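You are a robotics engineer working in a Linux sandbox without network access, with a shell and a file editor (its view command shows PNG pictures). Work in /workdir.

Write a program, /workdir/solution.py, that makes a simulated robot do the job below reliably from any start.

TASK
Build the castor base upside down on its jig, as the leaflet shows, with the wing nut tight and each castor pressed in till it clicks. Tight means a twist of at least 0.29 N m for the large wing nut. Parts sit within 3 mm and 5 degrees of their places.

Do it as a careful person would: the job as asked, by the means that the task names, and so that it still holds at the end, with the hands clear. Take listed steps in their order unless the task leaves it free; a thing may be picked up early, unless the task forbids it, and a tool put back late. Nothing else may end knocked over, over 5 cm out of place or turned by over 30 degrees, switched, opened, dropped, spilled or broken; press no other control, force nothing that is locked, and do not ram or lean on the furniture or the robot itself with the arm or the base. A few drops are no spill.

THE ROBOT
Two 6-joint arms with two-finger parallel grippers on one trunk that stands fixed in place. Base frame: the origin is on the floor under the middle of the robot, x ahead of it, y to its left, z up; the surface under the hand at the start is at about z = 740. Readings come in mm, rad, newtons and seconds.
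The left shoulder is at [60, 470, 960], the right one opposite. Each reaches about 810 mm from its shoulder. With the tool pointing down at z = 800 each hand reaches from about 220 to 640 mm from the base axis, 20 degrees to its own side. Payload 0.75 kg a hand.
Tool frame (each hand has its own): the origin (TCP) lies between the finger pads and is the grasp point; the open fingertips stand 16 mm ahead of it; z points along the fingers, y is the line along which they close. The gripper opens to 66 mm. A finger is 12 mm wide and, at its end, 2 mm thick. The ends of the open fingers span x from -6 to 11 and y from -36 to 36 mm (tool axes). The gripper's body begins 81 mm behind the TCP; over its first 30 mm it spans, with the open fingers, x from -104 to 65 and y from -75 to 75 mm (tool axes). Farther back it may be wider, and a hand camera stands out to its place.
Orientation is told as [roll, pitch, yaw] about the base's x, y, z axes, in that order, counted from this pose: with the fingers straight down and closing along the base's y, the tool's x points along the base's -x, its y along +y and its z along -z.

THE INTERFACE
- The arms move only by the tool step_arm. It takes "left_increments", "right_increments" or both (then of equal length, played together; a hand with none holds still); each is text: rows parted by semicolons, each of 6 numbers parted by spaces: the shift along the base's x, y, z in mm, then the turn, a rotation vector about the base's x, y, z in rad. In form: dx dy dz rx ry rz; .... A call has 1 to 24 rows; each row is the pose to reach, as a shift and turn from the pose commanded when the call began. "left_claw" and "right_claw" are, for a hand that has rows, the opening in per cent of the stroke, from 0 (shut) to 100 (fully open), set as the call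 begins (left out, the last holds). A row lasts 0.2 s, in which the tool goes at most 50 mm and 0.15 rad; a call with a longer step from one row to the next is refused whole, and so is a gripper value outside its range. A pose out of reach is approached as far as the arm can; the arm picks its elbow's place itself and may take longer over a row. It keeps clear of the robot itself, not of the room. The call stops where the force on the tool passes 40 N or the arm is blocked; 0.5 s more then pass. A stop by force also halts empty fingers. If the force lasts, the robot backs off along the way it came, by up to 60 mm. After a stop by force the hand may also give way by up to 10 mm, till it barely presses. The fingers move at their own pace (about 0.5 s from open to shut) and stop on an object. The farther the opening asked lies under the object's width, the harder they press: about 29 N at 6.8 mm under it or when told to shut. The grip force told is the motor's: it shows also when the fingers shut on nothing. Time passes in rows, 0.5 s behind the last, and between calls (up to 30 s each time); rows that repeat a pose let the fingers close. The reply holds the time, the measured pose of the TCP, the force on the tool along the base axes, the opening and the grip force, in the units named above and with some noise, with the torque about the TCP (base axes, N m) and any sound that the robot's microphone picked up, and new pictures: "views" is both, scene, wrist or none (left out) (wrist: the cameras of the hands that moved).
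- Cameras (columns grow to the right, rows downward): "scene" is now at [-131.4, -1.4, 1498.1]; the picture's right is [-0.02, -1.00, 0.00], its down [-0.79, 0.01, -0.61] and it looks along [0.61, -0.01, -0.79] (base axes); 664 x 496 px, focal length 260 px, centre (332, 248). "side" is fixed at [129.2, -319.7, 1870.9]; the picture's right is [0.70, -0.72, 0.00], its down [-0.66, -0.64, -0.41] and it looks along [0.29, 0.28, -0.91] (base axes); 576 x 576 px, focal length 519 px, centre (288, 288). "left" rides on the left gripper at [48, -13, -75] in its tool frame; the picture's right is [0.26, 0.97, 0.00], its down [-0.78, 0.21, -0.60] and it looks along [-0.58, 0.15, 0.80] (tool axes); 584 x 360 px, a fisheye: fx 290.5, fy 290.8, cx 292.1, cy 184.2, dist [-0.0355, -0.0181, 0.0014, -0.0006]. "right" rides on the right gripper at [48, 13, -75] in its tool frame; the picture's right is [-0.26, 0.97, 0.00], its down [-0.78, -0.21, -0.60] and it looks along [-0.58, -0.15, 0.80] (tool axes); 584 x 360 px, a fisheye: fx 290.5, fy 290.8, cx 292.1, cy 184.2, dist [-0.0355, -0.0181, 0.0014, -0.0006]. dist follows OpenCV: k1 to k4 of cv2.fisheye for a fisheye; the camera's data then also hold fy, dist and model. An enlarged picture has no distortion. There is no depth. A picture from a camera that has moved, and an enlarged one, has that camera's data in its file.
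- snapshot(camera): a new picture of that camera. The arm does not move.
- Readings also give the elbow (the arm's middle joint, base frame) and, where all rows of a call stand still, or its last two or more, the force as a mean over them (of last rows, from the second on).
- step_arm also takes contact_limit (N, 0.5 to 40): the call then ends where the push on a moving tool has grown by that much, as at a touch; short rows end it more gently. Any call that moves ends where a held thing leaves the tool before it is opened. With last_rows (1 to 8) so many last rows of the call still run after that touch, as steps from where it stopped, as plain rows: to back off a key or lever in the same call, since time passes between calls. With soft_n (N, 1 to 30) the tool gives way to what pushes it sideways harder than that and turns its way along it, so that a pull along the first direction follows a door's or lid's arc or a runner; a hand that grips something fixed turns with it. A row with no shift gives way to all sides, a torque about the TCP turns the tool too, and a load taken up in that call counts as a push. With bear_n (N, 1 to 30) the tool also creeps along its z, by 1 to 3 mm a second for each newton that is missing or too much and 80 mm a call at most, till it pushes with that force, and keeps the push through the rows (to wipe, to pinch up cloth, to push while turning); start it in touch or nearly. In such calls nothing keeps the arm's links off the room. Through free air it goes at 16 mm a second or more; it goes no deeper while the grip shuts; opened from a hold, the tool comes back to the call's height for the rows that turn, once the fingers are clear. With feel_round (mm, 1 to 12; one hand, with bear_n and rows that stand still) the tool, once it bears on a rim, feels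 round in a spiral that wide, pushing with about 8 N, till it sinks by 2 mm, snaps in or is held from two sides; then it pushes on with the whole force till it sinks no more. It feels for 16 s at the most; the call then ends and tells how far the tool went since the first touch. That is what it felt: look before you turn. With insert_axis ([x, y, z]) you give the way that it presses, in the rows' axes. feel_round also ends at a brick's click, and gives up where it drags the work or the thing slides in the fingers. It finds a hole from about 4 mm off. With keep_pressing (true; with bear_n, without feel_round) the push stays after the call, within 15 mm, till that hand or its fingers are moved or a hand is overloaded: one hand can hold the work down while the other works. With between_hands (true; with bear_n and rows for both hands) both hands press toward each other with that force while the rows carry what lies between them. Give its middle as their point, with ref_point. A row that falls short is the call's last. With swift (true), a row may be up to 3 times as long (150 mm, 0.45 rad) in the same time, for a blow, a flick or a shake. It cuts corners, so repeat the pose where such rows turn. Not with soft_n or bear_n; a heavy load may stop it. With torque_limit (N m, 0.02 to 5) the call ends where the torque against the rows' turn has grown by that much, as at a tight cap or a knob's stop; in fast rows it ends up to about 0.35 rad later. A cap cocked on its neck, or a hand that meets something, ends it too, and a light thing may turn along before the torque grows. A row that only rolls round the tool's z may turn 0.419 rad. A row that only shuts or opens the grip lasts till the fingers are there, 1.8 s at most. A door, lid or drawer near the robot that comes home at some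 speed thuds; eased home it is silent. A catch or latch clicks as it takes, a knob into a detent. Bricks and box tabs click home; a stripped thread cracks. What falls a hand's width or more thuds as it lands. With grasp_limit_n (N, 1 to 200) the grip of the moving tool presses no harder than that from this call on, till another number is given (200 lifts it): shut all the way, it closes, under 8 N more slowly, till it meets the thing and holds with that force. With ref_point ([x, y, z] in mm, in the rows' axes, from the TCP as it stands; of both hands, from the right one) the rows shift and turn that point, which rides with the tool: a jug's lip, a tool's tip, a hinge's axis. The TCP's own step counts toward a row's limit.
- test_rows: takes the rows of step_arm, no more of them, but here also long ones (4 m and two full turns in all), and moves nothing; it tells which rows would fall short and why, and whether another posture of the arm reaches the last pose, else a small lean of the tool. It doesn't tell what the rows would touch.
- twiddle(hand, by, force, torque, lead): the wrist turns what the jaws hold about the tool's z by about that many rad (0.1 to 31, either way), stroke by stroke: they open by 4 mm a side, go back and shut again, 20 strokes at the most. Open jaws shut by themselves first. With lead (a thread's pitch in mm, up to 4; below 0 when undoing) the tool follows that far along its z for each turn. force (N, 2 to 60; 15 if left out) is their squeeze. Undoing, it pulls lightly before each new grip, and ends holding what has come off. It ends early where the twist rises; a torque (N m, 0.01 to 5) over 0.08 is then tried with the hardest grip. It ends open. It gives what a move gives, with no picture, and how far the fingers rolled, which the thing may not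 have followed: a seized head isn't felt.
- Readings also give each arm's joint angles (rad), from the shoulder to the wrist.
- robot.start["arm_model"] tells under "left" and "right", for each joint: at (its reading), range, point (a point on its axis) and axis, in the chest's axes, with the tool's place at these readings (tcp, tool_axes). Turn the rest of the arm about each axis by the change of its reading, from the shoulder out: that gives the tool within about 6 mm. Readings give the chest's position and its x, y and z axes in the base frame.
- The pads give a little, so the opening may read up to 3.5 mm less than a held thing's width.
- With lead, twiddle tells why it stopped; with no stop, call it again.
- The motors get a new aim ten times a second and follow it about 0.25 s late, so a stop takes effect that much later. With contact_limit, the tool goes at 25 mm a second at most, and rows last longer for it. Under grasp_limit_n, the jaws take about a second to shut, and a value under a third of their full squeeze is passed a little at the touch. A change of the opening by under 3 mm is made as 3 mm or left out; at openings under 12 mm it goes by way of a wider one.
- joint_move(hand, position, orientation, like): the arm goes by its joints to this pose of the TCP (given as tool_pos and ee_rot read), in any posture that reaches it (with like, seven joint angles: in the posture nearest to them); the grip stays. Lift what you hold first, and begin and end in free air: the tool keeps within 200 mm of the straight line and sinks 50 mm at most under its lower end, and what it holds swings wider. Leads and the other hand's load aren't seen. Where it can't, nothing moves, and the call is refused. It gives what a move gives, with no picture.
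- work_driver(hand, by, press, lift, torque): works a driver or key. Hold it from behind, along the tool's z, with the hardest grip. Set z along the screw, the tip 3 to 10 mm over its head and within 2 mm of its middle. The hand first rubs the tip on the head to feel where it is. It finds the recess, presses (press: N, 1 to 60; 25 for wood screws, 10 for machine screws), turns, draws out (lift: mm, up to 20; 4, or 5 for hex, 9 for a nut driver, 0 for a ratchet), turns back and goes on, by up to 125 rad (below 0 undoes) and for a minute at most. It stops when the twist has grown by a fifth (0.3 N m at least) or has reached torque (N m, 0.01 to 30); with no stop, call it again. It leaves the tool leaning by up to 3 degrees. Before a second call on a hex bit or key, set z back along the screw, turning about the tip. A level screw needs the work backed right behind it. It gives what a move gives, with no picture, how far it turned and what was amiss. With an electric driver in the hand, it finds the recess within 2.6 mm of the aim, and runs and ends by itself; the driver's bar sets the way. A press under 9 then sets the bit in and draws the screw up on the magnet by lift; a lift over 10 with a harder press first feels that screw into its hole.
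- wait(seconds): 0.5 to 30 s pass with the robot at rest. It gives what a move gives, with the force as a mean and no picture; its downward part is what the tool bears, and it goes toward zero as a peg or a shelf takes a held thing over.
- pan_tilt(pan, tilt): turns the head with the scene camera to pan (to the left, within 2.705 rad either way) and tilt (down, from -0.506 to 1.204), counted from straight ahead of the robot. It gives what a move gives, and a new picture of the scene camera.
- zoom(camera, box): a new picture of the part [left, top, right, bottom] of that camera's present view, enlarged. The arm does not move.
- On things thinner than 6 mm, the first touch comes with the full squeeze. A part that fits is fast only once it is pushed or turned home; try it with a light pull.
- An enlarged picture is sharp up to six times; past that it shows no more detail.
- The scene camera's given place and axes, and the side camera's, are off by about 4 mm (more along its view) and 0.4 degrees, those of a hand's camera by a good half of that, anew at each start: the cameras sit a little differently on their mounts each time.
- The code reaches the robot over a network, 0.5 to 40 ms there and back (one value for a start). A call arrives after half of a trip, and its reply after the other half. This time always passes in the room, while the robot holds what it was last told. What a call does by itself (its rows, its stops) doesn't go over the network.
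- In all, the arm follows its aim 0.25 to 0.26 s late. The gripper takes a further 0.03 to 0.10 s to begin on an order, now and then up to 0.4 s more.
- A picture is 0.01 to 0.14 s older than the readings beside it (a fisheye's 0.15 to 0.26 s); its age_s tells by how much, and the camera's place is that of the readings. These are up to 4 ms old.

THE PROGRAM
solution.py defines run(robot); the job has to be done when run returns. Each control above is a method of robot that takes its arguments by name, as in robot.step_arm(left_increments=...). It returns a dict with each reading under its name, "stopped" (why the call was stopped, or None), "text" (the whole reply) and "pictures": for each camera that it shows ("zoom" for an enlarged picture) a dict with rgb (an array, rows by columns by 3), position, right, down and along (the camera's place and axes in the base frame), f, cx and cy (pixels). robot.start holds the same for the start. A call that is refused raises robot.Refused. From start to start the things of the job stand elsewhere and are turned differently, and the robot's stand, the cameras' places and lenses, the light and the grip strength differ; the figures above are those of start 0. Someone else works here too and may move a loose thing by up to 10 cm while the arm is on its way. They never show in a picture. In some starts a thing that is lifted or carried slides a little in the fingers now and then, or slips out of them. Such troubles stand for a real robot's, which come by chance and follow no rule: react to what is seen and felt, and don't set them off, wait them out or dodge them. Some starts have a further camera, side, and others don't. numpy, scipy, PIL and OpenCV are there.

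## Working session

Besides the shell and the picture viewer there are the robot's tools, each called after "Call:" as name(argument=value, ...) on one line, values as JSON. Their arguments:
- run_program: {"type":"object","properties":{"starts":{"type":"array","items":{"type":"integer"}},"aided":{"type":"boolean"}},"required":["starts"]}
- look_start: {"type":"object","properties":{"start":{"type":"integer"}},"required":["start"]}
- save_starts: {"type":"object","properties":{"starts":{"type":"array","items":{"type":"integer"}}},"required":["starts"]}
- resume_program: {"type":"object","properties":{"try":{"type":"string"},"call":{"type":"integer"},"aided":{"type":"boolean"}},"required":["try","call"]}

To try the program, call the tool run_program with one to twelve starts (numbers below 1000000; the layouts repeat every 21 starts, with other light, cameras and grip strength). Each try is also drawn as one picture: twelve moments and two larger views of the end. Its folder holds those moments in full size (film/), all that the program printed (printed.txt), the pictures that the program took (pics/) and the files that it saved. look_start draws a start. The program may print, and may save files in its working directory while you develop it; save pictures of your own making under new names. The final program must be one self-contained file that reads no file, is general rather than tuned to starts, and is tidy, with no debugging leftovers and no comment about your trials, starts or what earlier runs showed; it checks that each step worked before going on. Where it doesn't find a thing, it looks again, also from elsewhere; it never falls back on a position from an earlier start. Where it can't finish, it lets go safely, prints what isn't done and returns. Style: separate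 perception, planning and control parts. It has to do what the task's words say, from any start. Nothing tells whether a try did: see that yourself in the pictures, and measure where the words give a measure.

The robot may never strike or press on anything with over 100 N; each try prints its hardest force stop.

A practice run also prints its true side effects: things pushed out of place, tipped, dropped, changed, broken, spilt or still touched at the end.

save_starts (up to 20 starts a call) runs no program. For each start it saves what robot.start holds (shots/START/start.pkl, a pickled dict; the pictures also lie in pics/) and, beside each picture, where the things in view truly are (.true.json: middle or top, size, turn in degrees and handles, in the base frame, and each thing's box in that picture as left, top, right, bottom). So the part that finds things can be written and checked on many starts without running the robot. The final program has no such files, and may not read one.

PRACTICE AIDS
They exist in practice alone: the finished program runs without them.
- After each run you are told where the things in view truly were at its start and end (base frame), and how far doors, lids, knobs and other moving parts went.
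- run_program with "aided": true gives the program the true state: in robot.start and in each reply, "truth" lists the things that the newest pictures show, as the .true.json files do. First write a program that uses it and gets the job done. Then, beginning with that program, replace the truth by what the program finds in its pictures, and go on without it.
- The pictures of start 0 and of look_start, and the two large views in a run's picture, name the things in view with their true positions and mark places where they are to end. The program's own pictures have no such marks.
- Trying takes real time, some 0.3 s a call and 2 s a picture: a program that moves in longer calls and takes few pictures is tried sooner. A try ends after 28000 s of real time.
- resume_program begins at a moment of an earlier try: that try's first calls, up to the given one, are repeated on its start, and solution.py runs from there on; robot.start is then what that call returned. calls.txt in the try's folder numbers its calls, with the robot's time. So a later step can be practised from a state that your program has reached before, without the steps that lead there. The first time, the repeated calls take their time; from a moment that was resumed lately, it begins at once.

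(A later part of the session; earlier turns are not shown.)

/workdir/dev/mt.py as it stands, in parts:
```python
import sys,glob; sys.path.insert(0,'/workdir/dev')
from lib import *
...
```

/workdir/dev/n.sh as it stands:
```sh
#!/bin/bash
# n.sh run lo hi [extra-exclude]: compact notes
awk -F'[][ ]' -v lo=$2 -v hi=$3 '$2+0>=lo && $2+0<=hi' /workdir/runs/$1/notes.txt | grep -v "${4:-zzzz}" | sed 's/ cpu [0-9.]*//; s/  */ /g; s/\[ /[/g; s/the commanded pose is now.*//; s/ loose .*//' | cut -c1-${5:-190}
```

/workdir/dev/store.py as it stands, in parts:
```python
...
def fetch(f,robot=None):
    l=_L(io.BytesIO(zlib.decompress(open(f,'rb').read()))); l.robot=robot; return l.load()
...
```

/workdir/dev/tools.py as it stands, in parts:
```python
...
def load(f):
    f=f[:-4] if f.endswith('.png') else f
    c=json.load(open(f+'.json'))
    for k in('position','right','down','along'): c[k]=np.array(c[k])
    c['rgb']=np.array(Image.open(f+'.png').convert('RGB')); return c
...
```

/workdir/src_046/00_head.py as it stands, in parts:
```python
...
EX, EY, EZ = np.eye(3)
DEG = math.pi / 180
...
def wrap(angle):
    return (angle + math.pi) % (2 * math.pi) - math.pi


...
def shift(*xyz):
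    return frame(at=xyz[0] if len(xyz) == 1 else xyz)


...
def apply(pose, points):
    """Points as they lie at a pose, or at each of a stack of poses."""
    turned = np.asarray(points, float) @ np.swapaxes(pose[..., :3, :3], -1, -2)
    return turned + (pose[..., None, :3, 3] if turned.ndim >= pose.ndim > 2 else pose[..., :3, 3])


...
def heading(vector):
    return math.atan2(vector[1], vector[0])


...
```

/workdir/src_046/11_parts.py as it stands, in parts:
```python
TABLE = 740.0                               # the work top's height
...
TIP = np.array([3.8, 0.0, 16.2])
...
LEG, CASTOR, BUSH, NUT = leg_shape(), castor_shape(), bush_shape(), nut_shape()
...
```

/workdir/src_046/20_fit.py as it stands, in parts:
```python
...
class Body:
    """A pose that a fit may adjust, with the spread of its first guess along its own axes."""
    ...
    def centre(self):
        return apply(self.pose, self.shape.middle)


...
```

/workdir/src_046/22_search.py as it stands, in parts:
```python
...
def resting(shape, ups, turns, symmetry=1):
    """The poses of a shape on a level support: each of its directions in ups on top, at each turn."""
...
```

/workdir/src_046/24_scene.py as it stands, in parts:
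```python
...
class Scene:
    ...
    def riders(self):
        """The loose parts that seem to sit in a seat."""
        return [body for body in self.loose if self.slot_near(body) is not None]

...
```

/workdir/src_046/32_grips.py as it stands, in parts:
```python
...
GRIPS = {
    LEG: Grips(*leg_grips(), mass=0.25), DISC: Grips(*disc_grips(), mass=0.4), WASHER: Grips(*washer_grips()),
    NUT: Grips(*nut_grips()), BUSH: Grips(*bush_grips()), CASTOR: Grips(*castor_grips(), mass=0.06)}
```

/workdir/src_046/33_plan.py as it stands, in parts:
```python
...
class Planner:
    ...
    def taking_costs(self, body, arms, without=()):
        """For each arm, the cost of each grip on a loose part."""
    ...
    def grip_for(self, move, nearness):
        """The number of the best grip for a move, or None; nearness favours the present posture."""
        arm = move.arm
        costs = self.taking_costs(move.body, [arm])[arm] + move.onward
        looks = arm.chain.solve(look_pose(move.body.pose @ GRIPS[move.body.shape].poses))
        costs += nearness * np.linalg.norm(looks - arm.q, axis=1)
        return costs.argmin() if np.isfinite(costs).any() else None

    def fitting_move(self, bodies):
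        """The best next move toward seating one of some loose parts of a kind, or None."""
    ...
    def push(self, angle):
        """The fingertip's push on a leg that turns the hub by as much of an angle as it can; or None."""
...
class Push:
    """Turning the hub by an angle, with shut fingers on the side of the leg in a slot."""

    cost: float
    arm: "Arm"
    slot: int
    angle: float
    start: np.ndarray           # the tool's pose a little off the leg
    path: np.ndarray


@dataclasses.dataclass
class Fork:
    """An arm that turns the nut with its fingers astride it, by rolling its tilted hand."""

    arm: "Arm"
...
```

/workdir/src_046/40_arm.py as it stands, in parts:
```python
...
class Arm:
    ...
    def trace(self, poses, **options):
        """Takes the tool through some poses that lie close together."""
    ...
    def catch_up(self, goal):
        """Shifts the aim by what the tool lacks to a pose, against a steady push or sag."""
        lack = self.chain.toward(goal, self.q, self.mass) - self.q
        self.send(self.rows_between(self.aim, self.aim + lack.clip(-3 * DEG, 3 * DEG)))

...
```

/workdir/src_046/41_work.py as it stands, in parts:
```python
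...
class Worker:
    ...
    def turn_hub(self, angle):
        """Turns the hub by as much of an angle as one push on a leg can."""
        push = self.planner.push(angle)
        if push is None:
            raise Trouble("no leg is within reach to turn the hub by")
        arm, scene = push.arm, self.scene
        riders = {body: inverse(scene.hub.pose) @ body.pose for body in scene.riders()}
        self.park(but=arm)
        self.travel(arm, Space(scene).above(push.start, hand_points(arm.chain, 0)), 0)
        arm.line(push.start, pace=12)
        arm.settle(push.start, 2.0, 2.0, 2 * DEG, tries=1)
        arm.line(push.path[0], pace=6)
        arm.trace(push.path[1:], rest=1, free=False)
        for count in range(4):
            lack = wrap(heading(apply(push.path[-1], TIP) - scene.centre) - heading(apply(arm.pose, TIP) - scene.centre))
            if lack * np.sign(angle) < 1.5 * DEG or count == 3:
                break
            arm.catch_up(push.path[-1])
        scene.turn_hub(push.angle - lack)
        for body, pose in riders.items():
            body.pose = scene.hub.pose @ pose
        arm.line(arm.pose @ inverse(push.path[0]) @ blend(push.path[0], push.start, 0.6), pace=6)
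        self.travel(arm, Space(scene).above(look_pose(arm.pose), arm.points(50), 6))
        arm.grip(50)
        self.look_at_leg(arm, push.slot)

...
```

View /workdir/runs/046_start29/film.png

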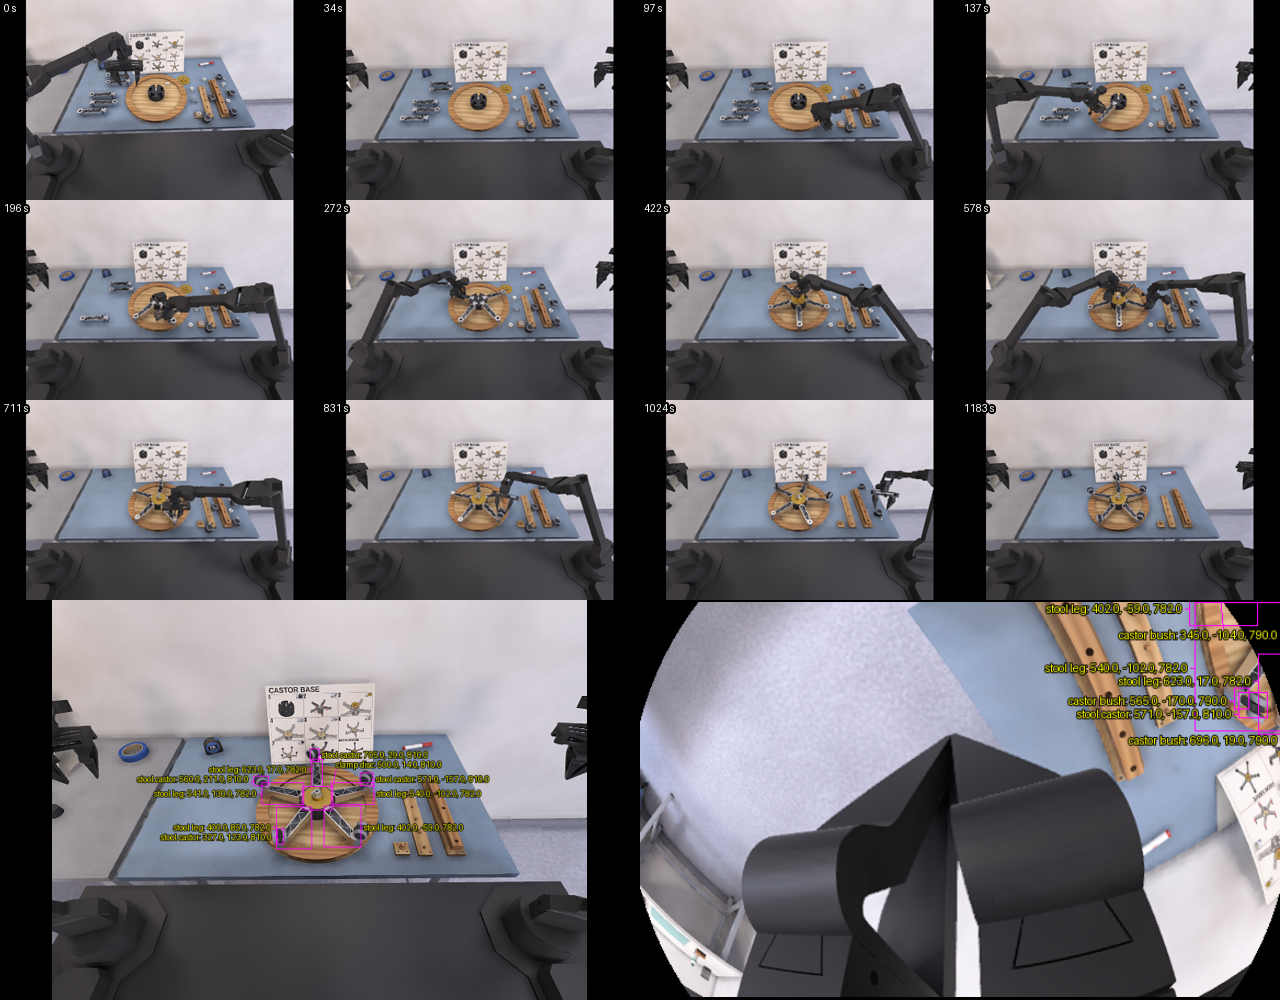

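```bash
cd /workdir; dev/n.sh 046_start29 925 965 "zzz" 260; echo; dev/n.sh 046_start30 250 280 "zzz" 200; echo; dev/n.sh 046_start48 55 100 zzz 300 | grep -v "find_\|sync"; python3 - <<'E'
import pickle
L=pickle.load(open('/workdir/runs/046_start29/log.pkl','rb'))
for e in L:
    if e.get('n',0) in (941,942):
        print(e['n'],e['where'],str(e['args'])[:1500]); r=e['reply']; print({k:r.get(k) for k in('right_tool_pos','right_ft_force','right_joint angles','right_grip_width')})
E
```

```text
[936 1117s] overview turned -161.7 fitted 18 missing {}
[936 1117s] TURN 162
[938 1127s] sync right moved [-0.2 -0.9 -1.6 -0.3 0.1 -0.1] bias was [0.1 0.2 0.1 0. 0. -0. ] miss [-2.6 -0.9 -5.3 -0.6 0.3 0.2] strength 14.0 res 3.5 True
[942 1132s] STOP stopped in row 13 (right hand): the force on the tool passed its limit at 40 N (the readings are from after the stop); 
[942 1132s] TROUBLE Stopped the right arm stopped: stopped in row 13 (right hand): the force on the tool passed its limit at 40 N (the readings are from after the stop); 
[944 1134s] sync right moved [-0.1 -0.2 0.3 -0. 0. 0.1] bias was [0. 0.1 0.3 0.1 -0.2 -0.1] strength 14.0 res 4.2 True
[948 1141s] sync right moved [-0.9 0.3 0.1 0. -0. -0.1] bias was [0. 0.1 -0.1 0. 0.1 -0.1] miss [-0.6 0.8 0. 0.1 0.2 0.2] strength 14.0 res 9.9 True
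[960 1141s] overview turned 171.1 fitted 18 missing {}
[960 1141s] TURN -171
[962 1151s] sync left moved [2. 0.3 3.5 0.1 0.1 -0. ] bias was [0.1 -0.2 0.4 -0. -0.3 0.1] miss [-1.4 -0. 1.7 0.2 0. 0. ] strength 14.0 res 3.0 True

[254 289s] find_leg leg s0.80 n394 d[-0.7 -0.9 0.8 0. -0. 0.8] 
[254 289s] turned 108.4 -> -101.6
[254 289s] MOVE left leg [400.9 222.8 761.4] cost 5.5 staging
[256 293s] sync left moved [-1.6 0.6 -0.7 -0. 0.2 -0. ] bias was [0. 0.2 -0. 0.1 -0. -0.1] miss [-0.5 0.3 -1.9 0.2 0.1 -0. ] strength 14.0 res 7.1 True
[258 294s] refine leg s0.79 n449 d[1.2 -0.7 -0.6 -0.6 0.3 -0.2] 
[258 294s] seated_slot None
[262 299s] grasp 71 tilt 0 q [0.74 0.46 1.96 0.04 0.73 0.58] miss [-0.8 -2.3 1.8 0.1 -0.2 -1.3] width 33.3 of 33.9 F [-0.1 0.7 7.9]
[263 300s] lift [0.5 0.3 31.5 -0.1 -0. 0.1] res 5.84
[265 302s] find_load leg s0.76 n216 d[-2.2 -1.7 -9. 3.7 6.9 -2.2] 
[267 307s] find_load leg LOST s0.00 n0 d[0. 0. 0. 0. 0. 0.] 
[270 310s] release [402. 344. 740.] off [1.2 -1.4 0.4 -0.1 -0.2 0.2] tilt 7 q [0.49 0.57 1.74 -0.12 0.9 2.26] F [-6.5 3.1 9.8]
[274 314s] find_released leg LOST s0.00 n0 d[0. 0. 0. 0. 0. 0.] leg s0.52 n446 d[14.2 4.9 0.6 0.3 0. -11.9] 
[274 314s] MOVE left leg [416.2 348.8 760.6] cost 0.0 
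[276 316s] refine leg s0.83 n287 d[0.3 0.4 0.2 -0.1 0.1 0.4] 
[276 316s] seated_slot None
[280 320s] grasp 13 tilt 7 q [0.26 0.42 2.05 -0.12 0.76 2.29] miss [-0. 0.3 -0.1 -0.1 -0.3 0.2] width 34.0 of 34.6 F [-2.2 0.5 0.5]

[57 58s] overview turned 0.0 fitted 0 missing {}
[57 58s] MOVE right bush [567.5 -111.4 763.4] cost 4.2 staging
[61 79s] refine bush s0.75 n177 d[-1.9 0. 2. -0.3 -0.5 0. ] 
[67 85s] grasp 38 tilt 23 q [0.62 0.89 1.13 -0.08 0.79 0.23] miss [-0.2 -0.1 -0.6 0.6 -0.8 0.1] width 23.4 of 25.0 F [-3.1 -2.4 -0.4]
[68 86s] lift [-0.9 -0.4 32.2 0.3 -0.1 -0.2] res 3.35
[69 91s] STOP stopped in row 20 (right hand): the held thing left the tool; 
[69 91s] TROUBLE Stopped the right arm stopped: stopped in row 20 (right hand): the held thing left the tool; 
[84 96s] overview turned 0.0 fitted 0 missing {}
[84 96s] MOVE left leg [542.9 406.6 760.7] cost 0.0 
[88 105s] refine leg s0.83 n281 d[0.4 0.3 0.6 -0.5 0.4 -0.5] 
[88 105s] seated_slot None
[92 109s] grasp 13 tilt 7 q [0.2 0.73 1.44 0.11 0.96 -1.49] miss [0.4 0.1 1.7 -0.1 -0.3 -0.2] width 33.9 of 34.6 F [0.8 0.3 5.4]
[93 111s] lift [-0.1 -0.5 33.5 -0.1 -0. 0.2] res 3.38
[97 115s] look miss [-34.4 14. 49.8] rot [0.5 0. -0.8] F [1.6 -2.6 -2.1] w 33.9 m 151
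941 ['turn_hub', '_', 'turn_hub', 'line', 'trace', 'follow', 'send'] {'right_increments': '1.97296 -4.91389 9.45109 0.01333 -0.00794 0.00042; 3.42425 -10.46345 9.40557 0.01382 -0.00619 -0.00234; 5.21039 -16.19501 9.41980 0.01316 -0.00624 -0.00413'}
{'right_tool_pos': [384.3, -14.0, 790.1], 'right_ft_force': [4.4, 6.1, -2.5], 'right_joint angles': [0.997, 0.822, 0.0, 1.213, -0.15, 0.956, 0.876], 'right_grip_width': 0.0}
942 ['step', 'turn_hub', '_', 'turn_hub', 'trace', 'follow', 'send'] {'right_increments': '2.24712 -12.62282 -0.07066 0.00286 -0.00273 0.10164; 5.99056 -24.68266 -0.57697 0.00756 -0.00543 0.20591; 10.92018 -36.16304 -0.91116 0.01278 -0.00803 0.31078; 16.99203 -46.93991 -1.05702 0.01854 -0.01070 0.41619; 24.15947 -56.90653 -1.00232 0.02479 -0.01363 0.52204; 32.17912 -66.14420 -0.80708 0.03084 -0.01579 0.62834; 40.48311 -74.94654 -13.00388 0.02938 0.00114 0.73512; 50.46973 -82.00311 -12.49257 0.03806 -0.00230 0.84185; 61.21785 -88.02047 -11.92264 0.04645 -0.00628 0.94865; 72.60097 -92.95252 -11.31659 0.05441 -0.01066 1.05554; 84.48031 -96.75591 -10.69436 0.06186 -0.01529 1.16254; 96.71031 -99.39436 -10.07220 0.06881 -0.02002 1.26975; 109.14191 -100.84439 -9.46334 0.07528 -0.02475 1.37730; 121.62310 -101.10265 -8.87981 0.08128 -0.02939 1.48536; 134.28574 -100.76773 -8.54342 0.08314 -0.03289 1.59527; 134.28574 -100.76773 -8.54342 0.08314 -0.03289 1.59527'}
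{'right_tool_pos': [404.7, -59.7, 790.7], 'right_ft_force': [4.6, 5.5, -1.9], 'right_joint angles': [0.773, 0.785, 0.0, 1.302, 0.325, 0.986, -0.827], 'right_grip_width': 0.0}
```

```bash
cd /workdir; python3 - <<'E'
import sys,re; sys.path.insert(0,'/workdir/dev'); from sub import sub
sub('41_work.py',('''        arm.trace(push.path[1:], rest=1, free=False)
        for count in range(4):
            lack = wrap(heading(apply(push.path[-1], TIP) - scene.centre) - heading(apply(arm.pose, TIP) - scene.centre))
            if lack * np.sign(angle) < 1.5 * DEG or count == 3:
                break
            arm.catch_up(push.path[-1])
        scene.turn_hub(push.angle - lack)
        for body, pose in riders.items():
            body.pose = scene.hub.pose @ pose
''','''        try:
            arm.trace(push.path[1:], rest=1, free=False)
            for _ in range(3):
                if push.lack(scene.centre) * np.sign(angle) > 1.5 * DEG:
                    arm.catch_up(push.path[-1])
        finally:
            scene.turn_hub(push.angle - push.lack(scene.centre))
            for body, pose in riders.items():
                body.pose = scene.hub.pose @ pose
'''))
sub('33_plan.py',('''    path: np.ndarray

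''','''    path: np.ndarray

    def lack(self, centre):
        """The angle about the hub by which the fingertips are short of the path's end."""
        return wrap(heading(apply(self.path[-1], TIP) - centre) - heading(apply(self.arm.pose, TIP) - centre))

'''))
E
grep -a -l "force on the tool" runs/0[234]*/notes.txt | while read f; do grep -a "TROUBLE.*force on" $f | sed 's/.*limit at \([0-9]*\) N.*\[/\1 [/' | cut -c1-130 | sed "s|^|$f |"; done | tail -12; cat src/23_survey.py; sed -n 55,100p src/11_parts.py
```

```text
runs/029_start26/notes.txt 40 ['fit_one', 'carry_out', '_', 'carry_out', 'seat', 'sight', 'travel', 'follow', 'send']
runs/029_start26/notes.txt 40 ['recover', 'follow', 'send']
runs/038_start52/notes.txt 44 ['fit_one', 'carry_out', '_', 'carry_out', 'seat', 'finish', 'press', '_', 'press', 'send']
runs/039_start20/notes.txt 43 ['fit_one', '_', 'carry_out', 'finish', 'press', '_', 'press', 'send']
runs/039_start20/notes.txt 43 ['fit_one', '_', 'carry_out', 'finish', 'press', '_', 'press', 'send']
runs/039_start85/notes.txt 43 ['fit_one', '_', 'carry_out', 'finish', 'press', '_', 'press', 'send']
runs/039_start85/notes.txt 40 ['recover', 'put_down', 'travel', 'follow', 'send']
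runs/039_start85/notes.txt 40 ['recover', 'put_down', 'travel', 'follow', 'send']
runs/039_start85/notes.txt 43 ['fit_one', '_', 'carry_out', 'finish', 'press', '_', 'press', 'send']
runs/046_start29/notes.txt 40 ['turn_hub', '_', 'turn_hub', 'trace', 'follow', 'send']


def stitch(pictures):
    """One picture out of enlarged parts of the same camera's view."""
    f = pictures[0]["f"]
    boxes = np.array([np.r_[-p["cx"], -p["cy"], np.shape(p["rgb"])[1] - p["cx"],
                            np.shape(p["rgb"])[0] - p["cy"]] * f / p["f"] for p in pictures])
    low = boxes[:, :2].min(0) + 2
    size = (boxes[:, 2:].max(0) - 2 - low).astype(int)
    rgb = np.zeros((size[1], size[0], 3), np.uint8)
    for picture, box in zip(pictures, boxes):
        scale = f / picture["f"]
        cv2.warpAffine(np.ascontiguousarray(picture["rgb"]),
                       np.c_[np.eye(2) * scale, box[:2] - low + (scale - 1) / 2],
                       tuple(size), rgb, cv2.INTER_LINEAR, cv2.BORDER_TRANSPARENT)
    return dict(pictures[0], rgb=rgb, cx=-low[0], cy=-low[1])


class Colours:
    """A view's colours, as they differ from that of the bare work top, which many of some pixels show."""

    def __init__(self, view, samples):
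        colour = np.log(cv2.GaussianBlur(view.rgb.astype(np.float32), (0, 0), 2) + 10)
        smooth = view.tensor(2.0)[..., ::2].sum(2) < FAINT ** 2
        spots = tuple(samples.astype(int).T[::-1])
        usual = self.commonest(colour[spots][smooth[spots]] if smooth[spots].any() else colour[spots])
        colour -= usual
        self.light, self.warmth = colour.mean(2), colour[..., 0] - colour[..., 2]
        tint = np.linalg.norm(colour - self.light[..., None], axis=2) / max(norm(usual - usual.mean()), 0.08)
        patches = cv2.connectedComponents((smooth & (tint < 1.1)).astype(np.uint8), connectivity=4)[1]
        area, plain = np.bincount(patches.ravel()), smooth & (tint < 0.7)
        self.shaded = (tint < 0.9) & (self.light > -0.9) & (self.light < 0.2)
        tint, light = (np.bincount(patches.ravel(), part.ravel()) / np.maximum(area, 1) for part in (tint, self.light))
        bare = (area > 300) & (tint < 0.55) & (light > -0.6) & (light < 0.25) & (np.arange(len(area)) > 0)
        self.bare = bare[patches]
        broad = cv2.morphologyEx((self.bare & plain).astype(np.uint8), cv2.MORPH_OPEN, round_kernel(8))
        count, patches = cv2.connectedComponents(broad)
        self.top = (np.bincount(patches[spots], minlength=count) > 3)[patches] & (broad > 0)

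    @staticmethod
    def commonest(colours):
        hues = colours - 0.85 * colours.mean(1, keepdims=True)
        alike = np.linalg.norm(hues[:, None] - hues, axis=-1) < 0.06
        return np.median(colours[alike[alike.sum(1).argmax()]], 0)

    def like(self, shape):
        """The pixels that have a colour which a part may have."""
        darkest, lightest, coldest, warmest = TONES[shape]
        return ((self.light > darkest) & (self.light < lightest) & ~self.bare
                & (self.warmth > coldest) & (self.warmth < warmest))


def all_round(count):
    """Directions that are spread evenly over the sphere."""
    rise = (np.arange(count) + 0.5) / count * 2 - 1
    angles = np.arange(count) * math.pi * (3 - math.sqrt(5))
    return np.c_[np.sqrt(1 - rise ** 2)[:, None] * np.c_[np.cos(angles), np.sin(angles)], rise]


def pitched(step):
    """Directions all round in a shape's x-z plane."""
    return [(math.sin(angle * DEG), 0, math.cos(angle * DEG)) for angle in range(0, 360, step)]


TONES = {LEG: (-3, 3, -0.3, 0.5), DISC: (-1, 1, 0.65, 3), CASTOR: (-3, -0.25, -0.1, 0.5),
         WASHER: (-0.3, 1, 0, 0.6), BUSH: (-0.25, 3, 0.05, 0.6), NUT: (-1, 1, -0.3, 0.6)}
USUAL_RESTS = {     # in the order of the search: large parts first
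    LEG: resting(LEG, [EZ], 72), DISC: resting(DISC, [EZ], 1), CASTOR: resting(CASTOR, [EY, -EY], 24),
    WASHER: resting(WASHER, [EZ], 1), BUSH: np.r_[resting(BUSH, [EZ, -EZ], 1), resting(BUSH, [(1, 0, 0.2)], 18)],
    NUT: resting(NUT, [EZ], 12, 2)}
ODD_RESTS = {
    LEG: resting(LEG, [EY, -EY, (0.07, 0, -1), (0.15, 0, 1), (-0.15, 0, 1)], 72),
    DISC: resting(DISC, [(0.2, 0, 1), (0.4, 0, 1), (0.36, 0, -1), -EZ], 12),
    CASTOR: resting(CASTOR, [*pitched(15), *all_round(40)], 18),
    BUSH: resting(BUSH, pitched(20)[1:9], 18), NUT: resting(NUT, all_round(40), 14),
    WASHER: resting(WASHER, [(0.3, 0, 1), (0.7, 0, 1), (1, 0, 0.5), EX], 12)}
SWIVELS = np.array([    # the turns of a castor that leave its wheels as they are, in six groups
    shift(AXLE) @ turn(EY, np.arange(first, first + 120, 4) * DEG) @ turn(EZ, flip) @ shift(-AXLE)
    for first in (0, 120, 240) for flip in (0, math.pi)])
FIXTURE_RESTS = {RACK: resting(RACK, [EZ], 120, 2), PEG_BOARD: resting(PEG_BOARD, [EZ], 120, 2),
                 STAND: resting(STAND, [EZ], 8, 4), LEAFLET: turn(EZ, np.arange(-24, 25) * DEG)}


def observe(view, shape, pose, spread, covers=(), reach=0, widths=(5, 3, 2, 1.3, 1, 1)):
    """A shape fitted to a view, from a pose that may be off by reach, among some other bodies."""
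    body, others = Body(pose, spread, shape), view.covers
    view.covers = others + [(cover.shape, cover.pose, False) for cover in covers]
    if reach:
        depth = apply(inverse(view.camera.pose) @ pose, shape.middle)[2]
        offset, _ = best_offset(view, [body], reach * view.f / depth)
        body.pose = shift(view.camera.pose[:3, :2] @ offset * depth / view.f) @ pose
    fit([(view, [body])], widths)
    view.covers = others
    return body


def best_of(bodies):
    return max(bodies, key=lambda body: body.evidence)


def look_alikes(view, body, covers):
    """For a castor whose wheels fit, the likeliest poses with its fork turned about them."""
    if body.shape is not CASTOR or body.support < 0.42:
        return []
    covers = [other for other in covers if norm(other.centre - body.centre) < other.shape.radius + 70]
    width = max(1.5, 0.7 * view.f / norm(body.centre - view.camera.pose[:3, 3]))
    forks = [best_of(observe(view, CASTOR_FORK, pose, None, covers, widths=(width,)) for pose in group)
             for group in body.pose @ SWIVELS]
    return [fork.pose for fork in sorted(forks, key=lambda fork: -fork.evidence)[:3]]


def locate(view, shape, poses, spread, covers, reach, good=0.64):
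    """The best fit from the first of some poses or, if that is not good, from any of them; or None."""
    covers = [body for body in covers if norm(body.centre - poses[0][:3, 3]) < body.shape.radius + 170]
    widths = (8, 5, 3, 2, 1.3, 1, 1)
    fits = [observe(view, shape, poses[0], spread, covers),
            observe(view, shape, poses[0], spread, covers, reach, widths)]
    if best_of(fits).support < good:
        fits += [observe(view, shape, pose, spread, covers, reach, widths) for pose in poses[1:]]
    if best_of(fits).support < 0.68:
        fits += [observe(view, shape, pose, level_spread(pose, 3, 1.5, 0.06, 0.15), covers)
                 for pose in look_alikes(view, best_of(fits), covers)]
    body = best_of(fits)
    return body if body.support > 0.5 and body.seen > 20 else None


def find_hub(view):
    """The hub on its jig, anywhere before the robot, or None."""
    box = np.array(list(itertools.product((350, 720), (-300, 300), [TABLE + 45])))
    matches = EdgeMap(view).search(HUB, resting(HUB, [EZ], 12, 5), outlined(view, [box]), 6)
    hubs = [observe(view, HUB, pose, level_spread(pose, 8, 8, 0.007, 0.2), widths=(8, 5, 3, 2, 1.3, 1, 1))
            for _, poses in matches[:2] for pose in poses[:1]]
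    if not hubs or best_of(hubs).support < 0.55:
        return None
    pose = best_of(hubs).pose
    place = view.on_level(view.project(pose[:3, 3]), TABLE)
    return Body(frame(rot(EZ * heading(pose[:, 0])), place), shape=HUB)


class Survey:
    """What one view of the work top shows, apart from the things that are known already."""

    def __init__(self, edges, supports, known, region, colours, phantoms):
        """Parts may lie on the supports, but not on the other known things. Phantoms are not found again."""
        self.view, self.edges, self.colours = edges.view, edges, colours
        self.eye = self.view.camera.pose[:3, 3]
        self.phantoms = [body for body in phantoms if norm(body.found_from - self.eye) < 30]
        self.known, self.found, self.region = supports + known, [], region.copy()
        for body in self.known:
            self.explain(body, body in supports)

    def explain(self, body, support=False):
        """Takes a thing out of the search; the leaflet with the parts that are drawn on it."""
        if body.shape is LEAFLET:
            self.region &= ~silhouette(self.view, [body])
        if not support and body.shape is not DISC:
            mask = silhouette(self.view, [body], 2)
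            self.edges.blank(mask)
            self.region &= ~mask
        elif len(body.shape.edges):
            self.edges.erase(body)

    def fixtures(self):
        behind = self.known[0].pose[:3, 3] + list(itertools.product((250, 450), (-200, 200), [LEAFLET.middle[2]]))
        for shape, rests in FIXTURE_RESTS.items():
            region = outlined(self.view, [behind]) if shape is LEAFLET else self.region
            matches = self.edges.search(shape, rests, region, 12)
            bodies = [observe(self.view, shape, poses[0], level_spread(poses[0], 5, 1, 0.004, 0.05),
                              widths=(3, 2, 1.3, 1)) for _, poses in matches[:3]]
            if bodies and best_of(bodies).support > 0.5:
                self.known.append(best_of(bodies))
                self.explain(self.known[-1], True)
        return [body for body in self.known if body.shape in FIXTURE_RESTS]

    def strange(self):
        """The pixels that show neither the bare work top nor a thing that is known."""
        return ~self.colours.bare & ~silhouette(self.view, self.known + self.found, 12)

    def parts(self, wanted, weakest):
        """Finds up to so many loose parts of each shape, first in their usual rests, then in any.

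        weakest is the least support that a fit in any rest has to have.
        """
        for rests, least in ((USUAL_RESTS, 0.6), (ODD_RESTS, weakest)):
            for shape, count in wanted.items():
                missing = count - sum(body.shape is shape for body in self.found)
                if missing > 0:
                    self.look_for(shape, rests[shape] if rests is USUAL_RESTS
                                  else np.r_[USUAL_RESTS[shape], rests[shape]], missing, least)
        return self.found

    def likely_region(self, shape, like):
        """Where a part's middle may be: among pixels of its colour, but not on some broad thing."""
        if shape is LEG:
            return self.region & like
        scale = self.view.f / norm(self.eye - self.known[0].centre)
        broad = cv2.morphologyEx(self.strange().astype(np.uint8), cv2.MORPH_OPEN,
                                 np.ones((round(30 * scale), round(200 * scale)), np.uint8))
        like = like & self.region & (broad == 0)
        return self.region & (cv2.blur(like.astype(np.float32), (round(shape.radius * 0.7 * scale),) * 2) > 0.25)

    def look_for(self, shape, rests, count, least):
        floor, like = Relief(self.known + self.found).widened(-3), self.colours.like(shape)
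        matches = self.edges.search(shape, rests, self.likely_region(shape, like), 30 + 8 * count)
        matches = [(score, poses, apply(poses[0], shape.middle)) for score, poses in matches if score > 0.45]
        bodies = []
        while matches and len(bodies) < count + 8 and sum(b.support > 0.62 for b in bodies) < count:
            score, _, place = matches[0]
            same = [norm(other - place) < min(30, shape.radius) for _, _, other in matches]
            rivals = [pose for (other, poses, _), near in zip(matches, same) if near and other > score - 0.06
                      for pose in poses]
            matches = [match for match, near in zip(matches, same) if not near]
            bodies.append(self.examine(shape, rivals[:8], floor))
            if not self.credible(bodies[-1], like):
                bodies[-1].support = 0.0
        for body in sorted(bodies, key=lambda body: 0.2 * self.share(self.colours.shaded, body) - body.support):
            column, row = self.view.project(body.centre).clip(0, self.view.size - 1).astype(int)
            if count > 0 and body.support > least and self.region[row, column]:
                body.found_from = self.eye
                self.found.append(body)
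                self.explain(body)
                count -= 1

    def share(self, mask, body):
        """How much of a body's outline some pixels fill."""
        return mask[silhouette(self.view, [body])].mean()

    def credible(self, body, like):
        """Whether a fit shows enough, has the colour of its part, is no leg's socket and has not led astray before."""
        sight = unit(self.eye - body.centre)
        if body.shape is WASHER and abs(body.pose[:3, 2] @ sight) < 0.4:
            return False
        sockets = [apply(leg.pose, (SOCKET, 0, SOCKET_TOP)) for leg in self.known if leg.shape is LEG]
        if body.shape in (WASHER, NUT) and any(norm(np.cross(socket - self.eye, sight)) < 20 for socket in sockets):
            return False
        return body.seen > 30 and self.share(like, body) >= 0.4 and not any(
            other.shape is body.shape and norm(other.centre - body.centre) < 10 for other in self.phantoms)

    def examine(self, shape, poses, floor):
        """The best fit from some matches, and from the turns of that fit that look much like it."""
        covers = self.known + self.found
        body = best_of(self.settled(shape, pose, floor, covers) for pose in poses)
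        return best_of([body] + [self.settled(shape, pose, floor, covers)
                                 for pose in look_alikes(self.view, body, covers)])

    def settled(self, shape, pose, floor, covers):
        """Fits a match, once it is moved along its ray till it lies on what is under it."""
        ray = self.eye - apply(pose, shape.middle)
        moves = np.outer(np.arange(-30, 90), ray / ray[2])
        points = apply(pose, shape.points) + moves[:, None]
        clear = (points[..., 2] - floor[Relief.cells(points)]).min(1) > -0.8
        pose = shift(moves[clear.argmax()]) @ pose
        return observe(self.view, shape, pose, level_spread(pose, 4, 1.5, 0.06, 0.2), covers,
                       widths=(3, 2, 1.3, 1, 1))
LEG_SEAT, SOCKET, SOCKET_TOP = 123.1, 72.0, 38.4    # a leg's middle from the stud; along and up a leg


def leg_shape():
    """A leg. Origin: the middle of its underside; x: from the T-shaped head to the socket."""
    leg = Shape(2.0, "leg")
    half = [(59, 13.08, 27.6), (-63.03, 18.03, 40), (-63.03, 8.6, 40), (-75.83, 8.6, 40),
            (-75.83, 15.47, 40), (-89, 15.47, 40)]
    corners = np.array(half + [(x, -y, z) for x, y, z in half[::-1]])
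    leg.outline(corners[:, :2], corners[:, 2], closed=False)
    leg.outline(corners[:, :2], 3.8, -1, closed=False)
    for k in (1, 4, 5, 6, 7, 10):
        leg.upright(*corners[k - 1:k + 2, :2], 3.8, 40)
    near, far, mirror = np.array([-59.8, 14.7, 39.7]), np.array([56, 10.0, 27.9]), [1, -1, 1]
    for a, b in ((near, far), (near * mirror, far * mirror), (near, near * mirror)):
        leg.line(a, b, EZ, EZ)
    socket = shift(SOCKET, 0, 0)
    leg.ring(16.93, SOCKET_TOP, base=socket)
    leg.ring(9.45, SOCKET_TOP, outward=-1, base=socket)
    leg.ring(16.93, 3.8, -1, base=socket, arc=(-2.3, 2.3))
    leg.wall(16.93, 3.8, SOCKET_TOP, socket)
    leg.drum(16.93, 0, SOCKET_TOP, socket)
    leg.block((-89, -75.83), (-15.47, 15.47), (0, 40))
    leg.block((-75.83, -63.03), (-8.6, 8.6), (0, 40))
    leg.solids.append(Solid([(x, y * side, z * up) for x, y, z in half[:2]
                             for side in (1, -1) for up in (0, 1)]))
    return leg


STEM, AXLE = 21.3, np.array([14.1, 0.0, 29.0])      # a castor's stem length and its axle's middle


def swivel(angles):
    """The turns of a castor's fork about the axle."""
    return shift(AXLE) @ turn(EY, angles) @ shift(-AXLE)


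def castor_shape(wheel_edges=True):
    """A castor. Origin: on the stem, under its collar; z: away from the stem's tip; y: the axle."""
    castor = Shape(1.5, "castor")
    castor.wall(5.02, 1.6 - STEM, 0)
    castor.ring(3.4, -STEM, -1)
    castor.ring(5.02, 1.6 - STEM, -1)
    castor.drum(5.02, 1 - STEM, 0, sides=10)
    castor.ring(8.0, 0, -1)
    castor.ring(8.0, 1.7)
```

```bash
cd /workdir; cat src/31_space.py | sed -n 1,146p; grep -n -A14 "^def resting" src/*.py | cut -d- -f3-; cat src/24_scene.py
```

```text
def box_points(xs, ys, zs):
    """Points on the faces of a box."""
    grid = np.array(list(itertools.product(
        *(np.linspace(low, high, 2 + (high - low) // 20) for low, high in (xs, ys, zs)))))
    return grid[((grid == grid.min(0)) | (grid == grid.max(0))).any(1)]


FINGER_POINTS = np.array([
    (x, y, TIP[2] - back) for back in (0, 3, 6, 10, 15, 21, 28, 36, 46, 61, 78)
    for x in np.linspace(-1.5 - 0.35 * min(back, 61), 9 + 0.3 * min(back, 61), 3 + back // 20)
    for y in (0.1 * min(back, 61), min(2 + 0.39 * back, 23))])
PALM_POINTS = np.vstack([           # of the right hand: its rail, its two cameras and its wrist
    box_points((-28, 28), (-80, 80), (-112, -75)), box_points((39, 69), (-1, 29), (-98, -67)),
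    box_points((-110, -57), (-27, 27), (-138, -92)), box_points((-42, 42), (-42, 42), (-240, -170))[::2]])


def hand_points(chain, *openings):
    """Points all over a hand, in the tool's frame, with the fingers at each of some openings."""
    fingers = [(FINGER_POINTS + EY * opening / 2) * [1, side, 1] for opening in openings for side in (1, -1)]
    return np.vstack([PALM_POINTS * [1, -chain.outward, 1], *fingers])


def look_pose(tool):
    """Where the hand's camera has a good view of what the tool is to grip."""
    return tool @ shift(10, 0, -65)


def view_pose(arm, point, side, rise, distance, roll=0.0):
    """The tool's pose for a wide view of a point: from so far to the side of the arm's own way to it."""
    sight = np.array([-math.sin(22 * DEG), 0, math.cos(22 * DEG)])
    axes = (rot(EZ * (heading(point - arm.chain.shoulder) + side * DEG)) @ rot(EY * (rise - 68) * DEG)
            @ DOWN @ rot(EZ * roll * DEG))
    return frame(axes, point - axes @ (arm.mount[:3, 3] + sight * distance))


def park_pose(chain):
    """Where a hand is out of the other's way and out of the head's view."""
    return frame(rot(EZ * 0.3 * chain.outward) @ DOWN, (330, 550 * chain.outward, 1080))


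class Space:
    """The free room over the work top. What is free at a pose is free all the way up from it."""

    PRICES = {0: 4.0, 2: 2.0, 4: 0.8, 8: 0.25, 12: 0.0}     # of a hand with so many mm round it
    MARGIN, GAP = 12, 20                                    # beside and under a hand on its way
    DETOURS = sorted(itertools.product(np.arange(0, 0.9, 0.04), (0, 0.2, 0.45, 0.7)),
                     key=lambda detour: detour[0] + 0.3 * detour[1])

    def __init__(self, scene, without=(), assembly=True):
        bodies = scene.loose + scene.fixtures + (scene.assembly() if assembly else [])
        self.relief = Relief([body for body in bodies if body not in without], scene.ground)
        self.maps = {}

    def heights(self, margin):
        if margin not in self.maps:
            self.maps[margin] = self.relief.widened(margin)
        return self.maps[margin]

    def clearance(self, poses, points, margin=MARGIN):
        """How high some points, at each pose, are over whatever is near them."""
        world = apply(poses, points)
        return (world[..., 2] - self.heights(margin)[Relief.cells(world)]).min(-1)

    def crowding(self, poses, points):
        """The price of each pose for the narrowness round some points; infinite where they hit."""
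        prices = np.full(len(poses), np.inf)
        for first in range(0, len(poses), 1000):
            world = apply(poses[first:first + 1000], points)
            cells = np.ravel_multi_index(Relief.cells(world), Relief.SIZE)
            for margin, price in self.PRICES.items():
                room = (world[..., 2] - self.heights(margin).take(cells)).min(1)
                prices[first:first + 1000][room > margin / 4] = price
        return prices

    def rate(self, chain, tools, openings, widths, mass):
        """The cost of gripping or letting go at each of some tool poses, coming from above."""
        steep = -tools[:, 2, 2]
        costs = np.where((steep > 0.45) & (abs(tools[:, 2, 1]) < 0.3), 1 - steep, np.inf)
        able = np.flatnonzero(np.isfinite(costs))
        q = chain.solve(tools[able])
        costs[able] += chain.strain(q, mass)
        for other in (raised(tools[able], 70), look_pose(tools[able])):
            near = chain.solve(other)
            costs[able[~chain.allows(near, 0.04) | (abs(near - q).max(1) > 0.8)]] = np.inf
        jaws = np.broadcast_to(np.c_[openings, widths], (len(tools), 2))
        for pair in np.unique(jaws[np.isfinite(costs)], axis=0):
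            able = np.isfinite(costs) & (jaws == pair).all(1)
            costs[able] += self.crowding(tools[able], hand_points(chain, *pair))
        return costs

    def above(self, pose, points, gap=GAP):
        """The pose, raised till the points are clear of everything by a gap."""
        return raised(pose, float(np.clip(gap - self.clearance(pose, points), 0, 110)))

    def climb(self, chain, q, points, mass=0.0):
        """The joint angles on the way up from q, as far as is needed and within reach."""
        pose, path = chain.forward(q), [q]
        rise = self.above(pose, points)[2, 3] - pose[2, 3]
        for height in np.linspace(0, rise, 1 + math.ceil((rise - 2) / 28))[1:]:
            higher = chain.toward(raised(pose, height), path[-1], mass)
            miss = difference(chain.forward(higher), raised(pose, height))
            if norm(miss[:3]) > 8 or abs(higher - path[-1]).max() > 0.6:
                break
            path.append(higher)
        return path

    def route(self, chain, start, end, points, mass):
        """Joint angles from start to end: up, across as low as is safe, and down; or None."""
        up, down = self.climb(chain, start, points, mass), self.climb(chain, end, points)
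        ends = np.array([up[-1], down[-1]])
        spare = np.clip(chain.reserve(up[-1], mass) - 0.1, 0.3, 1.2)       # wherever the shoulder rises
        for margin in (self.MARGIN, 4, 0):
            least = min(self.GAP - 6, self.clearance(chain.forward(ends), points, margin).min() - 4)
            for path in self.crossings(chain, *ends, burdened=spare < 1.2) if least > 0 else ():
                rising = path[:-1][np.diff(path[:, 1]) < 0]
                if (chain.allows(path[1:-1], -0.05).all() and (chain.reserve(rising, mass) > spare).all()
                        and self.clearance(chain.forward(path), points, margin).min() > least):
                    return [*up[1:], *path[3::3], *down[-2::-1]]
        return None

    def crossings(self, chain, start, end, burdened):
        """The ways across, the lowest first. A burdened arm may first tuck its hand in sideways."""
        for lift, fold in self.DETOURS:
            yield self.arch(chain, start, end, np.array([0, -lift, fold, 0, 0, 0]))
        for side in sorted((1, -1), key=lambda side: -side * start[3]) if burdened else ():
            tucking = start[None]
            for joint, angle in ((2, min(start[2], 0.63)), (3, 1.45 * side), (4, 2.0)):
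                goal = np.where(np.arange(6) == joint, angle, tucking[-1])
                tucking = np.r_[tucking, self.arch(chain, tucking[-1], goal, 0)[1:]]
            for lift, fold in self.DETOURS[::3]:
                yield np.r_[tucking, self.arch(chain, tucking[-1], end, np.array([0, -lift, fold, 0, 0, 0]))[1:]]

    @staticmethod
    def arch(chain, start, end, bulge):
        """Joint angles from start to end, with a bulge between: three for each row of a move."""
        def sampled(count):
            share = np.linspace(0, 1, count + 1)[:, None]
            return start + (end - start) * share + bulge * np.minimum(4 * np.minimum(share, 1 - share), 1)
        coarse = sampled(8)
        poses = chain.reading(coarse)
        steps = np.array([difference(a, b) for a, b in zip(poses[1:], poses)])
        rows = max(np.linalg.norm(steps[:, :3], axis=1).max() / 40, abs(np.diff(coarse, axis=0)).max() / 0.22,
                   np.linalg.norm(steps[:, 3:], axis=1).max() / 0.125) * 8
        return sampled(3 * max(1, math.ceil(rows)))
src/22_search.py:143:def resting(shape, ups, turns, symmetry=1):
    """The poses of a shape on a level support: each of its directions in ups on top, at each turn."""
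    poses = []
    for up in map(unit, ups):
        level = swing(up, EZ) if up[2] > -0.999 else rot(EX * math.pi)
        height = -(shape.points @ up).min()
        poses += [frame(rot(EZ * k * 2 * math.pi / turns / symmetry) @ level, height * EZ)
                  for k in range(turns)]
    return np.array(poses)


@dataclasses.dataclass
class Load:
    """A part in a hand, and the grip that it was taken with."""

    shape: Shape
    tool: np.ndarray            # the tool's pose when it was taken
    held: np.ndarray            # its pose in the tool's frame
    width: float
    opening: float
    swivels: bool               # whether it is a castor that is held by a wheel

    @property
    def cloud(self):
        """Points all over the part, in the tool's frame, in any way that it may have swung."""
        poses = self.held @ swivel(np.arange(8 if self.swivels else 1) * 45 * DEG)
        return apply(poses, self.shape.cloud).reshape(-1, 3)


class Scene:
    """What is known about the work top: the hub, the parts that are fitted or loose, and the rest."""

    SWEEP = 213.0               # how far from the hub the fitted legs reach

    def __init__(self, hub):
        self.hub = hub
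        self.fitted = {}        # by (shape, slot): the part's pose in the hub's frame
        self.tight = False
        self.loose, self.fixtures = [], []
        self.phantoms = []      # the finds that have come to nothing
        self.top = None         # the corners of the work top, as far as it was seen
        self.home = self.tall = self.ground = None
        self.start()

    def start(self):
        """Takes the hub's pose as the one that it stands at by itself."""
        self.home = heading(self.hub.pose[:, 0])
        self.tall = Relief([self.jig]).height
        self.tall[Relief.grid()[..., 0] < 205] = TABLE + 100        # the robot's own stand
        self.ground = self.tall.copy()                              # with things of unknown kind

    @property
    def centre(self):
        return self.hub.pose[:3, 3]

    @property
    def jig(self):
        return Body(shift(self.centre), shape=JIG)

    @property
    def turned(self):
        """How far the hub is turned from the way that it stood at first."""
        return wrap(heading(self.hub.pose[:, 0]) - self.home)

    def turn_hub(self, angle):
        self.hub.pose = self.hub.pose @ turn(EZ, angle)

    def turn_toward(self, leg, slot):
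        """The turn of the hub that would bring a slot's socket to that of a leg's pose."""
        return wrap(heading(apply(leg, EX * SOCKET) - self.centre) - heading(self.hub.pose[:, 0]) - slot * 72 * DEG)

    def assembly(self, without=()):
        return [self.hub] + [Body(self.hub.pose @ pose, shape=key[0])
                             for key, pose in self.fitted.items() if key not in without]

    def empty(self, shape):
        """The slots that still lack a kind of part."""
        return [slot for slot in range(FITTINGS[shape].count) if (shape, slot) not in self.fitted]

    def is_held_in(self, shape, slot):
        """Whether another part has been fitted over a seat."""
        cover = {LEG: (DISC, 0), DISC: (WASHER, 0), WASHER: (NUT, 0), BUSH: (CASTOR, slot)}.get(shape)
        return cover in self.fitted

    def slot_near(self, body):
        """The empty slot that a loose part seems to sit in, or None."""
        tip = FITTINGS[body.shape].tip
        misses = {slot: apply(body.pose, tip) - apply(self.hub.pose @ seat_pose(body.shape, slot), tip)
                  for slot in self.empty(body.shape)}
        return next((slot for slot, miss in misses.items() if norm(miss[:2]) < 20 and abs(miss[2]) < 9), None)

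    def riders(self):
        """The loose parts that seem to sit in a seat."""
        return [body for body in self.loose if self.slot_near(body) is not None]

    def seat_like(self, body, slot):
        """A slot's seat, turned about its z as a part is."""
        seat = self.hub.pose @ seat_pose(body.shape, slot)
        return seat @ turn(EZ, heading((inverse(seat) @ body.pose)[:, 0]) * (FITTINGS[body.shape].spins > 1))

    def adopt(self, body, slot):
        """Counts a part as fitted."""
        self.loose = [other for other in self.loose if other is not body]
        self.fitted[body.shape, slot] = inverse(self.hub.pose) @ self.seat_like(body, slot)

    def forget(self, body):
        """Stops believing in a loose part."""
        self.loose.remove(body)
        if body.found_from is not None:
            self.phantoms.append(body)

    def next_shape(self):
        """The first kind of part in the leaflet's order that is not all in yet, or None."""
        return next((shape for shape in FITTINGS if self.empty(shape)), None)

    def missing(self):
        """How many parts of each kind are neither fitted nor known to lie somewhere."""
        return {shape: len(self.empty(shape)) - sum(body.shape is shape for body in self.loose)
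                for shape in USUAL_RESTS}

    def in_the_way(self):
        """The loose parts that a fitted leg may run into."""
        clouds = [apply(body.pose, body.shape.cloud) - self.centre for body in self.loose]
        return [body for body, cloud in zip(self.loose, clouds)
                if ((np.hypot(*cloud.T[:2]) < self.SWEEP) & (cloud[:, 2] > SLOT_FLOOR - 3)).any()]

    def lying_on(self, body):
        """The loose parts that lie on or over another."""
        top, found = Relief([body]).widened(-2), []
        for other in self.loose:
            cloud = apply(other.pose, other.shape.cloud)
            under = top[Relief.cells(cloud)]
            if other is not body and ((under > TABLE + 1) & (cloud[:, 2] > under + 1)).sum() > 2:
                if other.centre[2] > body.centre[2]:
                    found.append(other)
        return found
```

```bash
cd /workdir; cat > dev/side.py <<'E'
import sys,glob; sys.path.insert(0,'/workdir/dev')
from lib import *
class R: pass
j=fetch(sorted(glob.glob('runs/046_start32/st/*.pkl'))[8],R()); sc,pl=j.scene,j.planner
print([k[0].name for k in sc.fitted],[(b.shape.name,b.centre.round()) for b in sc.loose if b.shape is LEG])
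sc.loose=[b for b in sc.loose if b.shape is not LEG]; rng=np.random.default_rng(0)
for up in (EY,-EY,(0.07,0,-1)):
  for k in range(6):
    pose=shift(rng.uniform(330,680),rng.uniform(200,400),TABLE)@resting(LEG,[up],72)[rng.integers(72)]
    b=Body(pose,shape=LEG); sc.loose.append(b); t=time.process_time()
    tk=pl.taking_costs(b,pl.arms); m=pl.fitting_move([b])
    print(up,b.centre.round(),'%4.0f'%(heading(pose[:,0])/DEG),[(int(np.isfinite(c).sum()),round(float(c.min()),1)) for c in tk.values()],m and ('%.1f'%m.cost,bool(m.staging),int(pl.grip_for(m,0))),'%.1f'%(time.process_time()-t))
    sc.loose.remove(b)
print(len(GRIPS[LEG].poses))
E
OMP_NUM_THREADS=1 python3 dev/side.py
```

```text
['leg', 'leg'] [('leg', array([396.,  82., 762.])), ('leg', array([697., 269., 762.])), ('leg', array([483., 288., 761.]))]
[0. 1. 0.] [572. 261. 758.]  110 [(0, inf), (0, inf)] None 1.3
[0. 1. 0.] [339. 343. 758.]   10 [(7, 3.3), (0, inf)] ('9.0', True, 294) 1.2
[0. 1. 0.] [644. 302. 758.]  -15 [(0, inf), (0, inf)] None 1.2
[0. 1. 0.] [501. 391. 758.] -100 [(3, 4.6), (0, inf)] ('10.2', True, 294) 1.2
[0. 1. 0.] [628. 216. 758.]  140 [(0, inf), (0, inf)] None 1.2
[0. 1. 0.] [325. 334. 758.]  -55 [(3, 3.4), (0, inf)] ('9.1', True, 308) 1.4
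[-0. -1. -0.] [390. 393. 758.]    5 [(9, 3.4), (0, inf)] ('9.2', True, 215) 1.5
[-0. -1. -0.] [438. 265. 758.] -170 [(6, 3.3), (0, inf)] ('8.9', True, 197) 1.3
[-0. -1. -0.] [340. 245. 758.]    0 [(8, 3.5), (0, inf)] ('9.3', True, 200) 1.2
[-0. -1. -0.] [574. 313. 758.] -120 [(0, inf), (0, inf)] None 1.2
[-0. -1. -0.] [484. 405. 758.]  -75 [(0, inf), (0, inf)] None 1.2
[-0. -1. -0.] [573. 350. 758.]  -10 [(2, 4.7), (0, inf)] ('10.3', True, 197) 1.2
(0.07, 0, -1) [570. 279. 766.]  135 [(0, inf), (0, inf)] None 1.1
(0.07, 0, -1) [582. 304. 766.] -135 [(0, inf), (0, inf)] None 1.1
(0.07, 0, -1) [439. 298. 766.]   75 [(0, inf), (0, inf)] None 1.1
(0.07, 0, -1) [656. 272. 766.]  140 [(0, inf), (0, inf)] None 1.1
(0.07, 0, -1) [530. 266. 766.]   75 [(0, inf), (0, inf)] None 1.1
(0.07, 0, -1) [449. 279. 766.]   30 [(0, inf), (0, inf)] None 1.2
318
```

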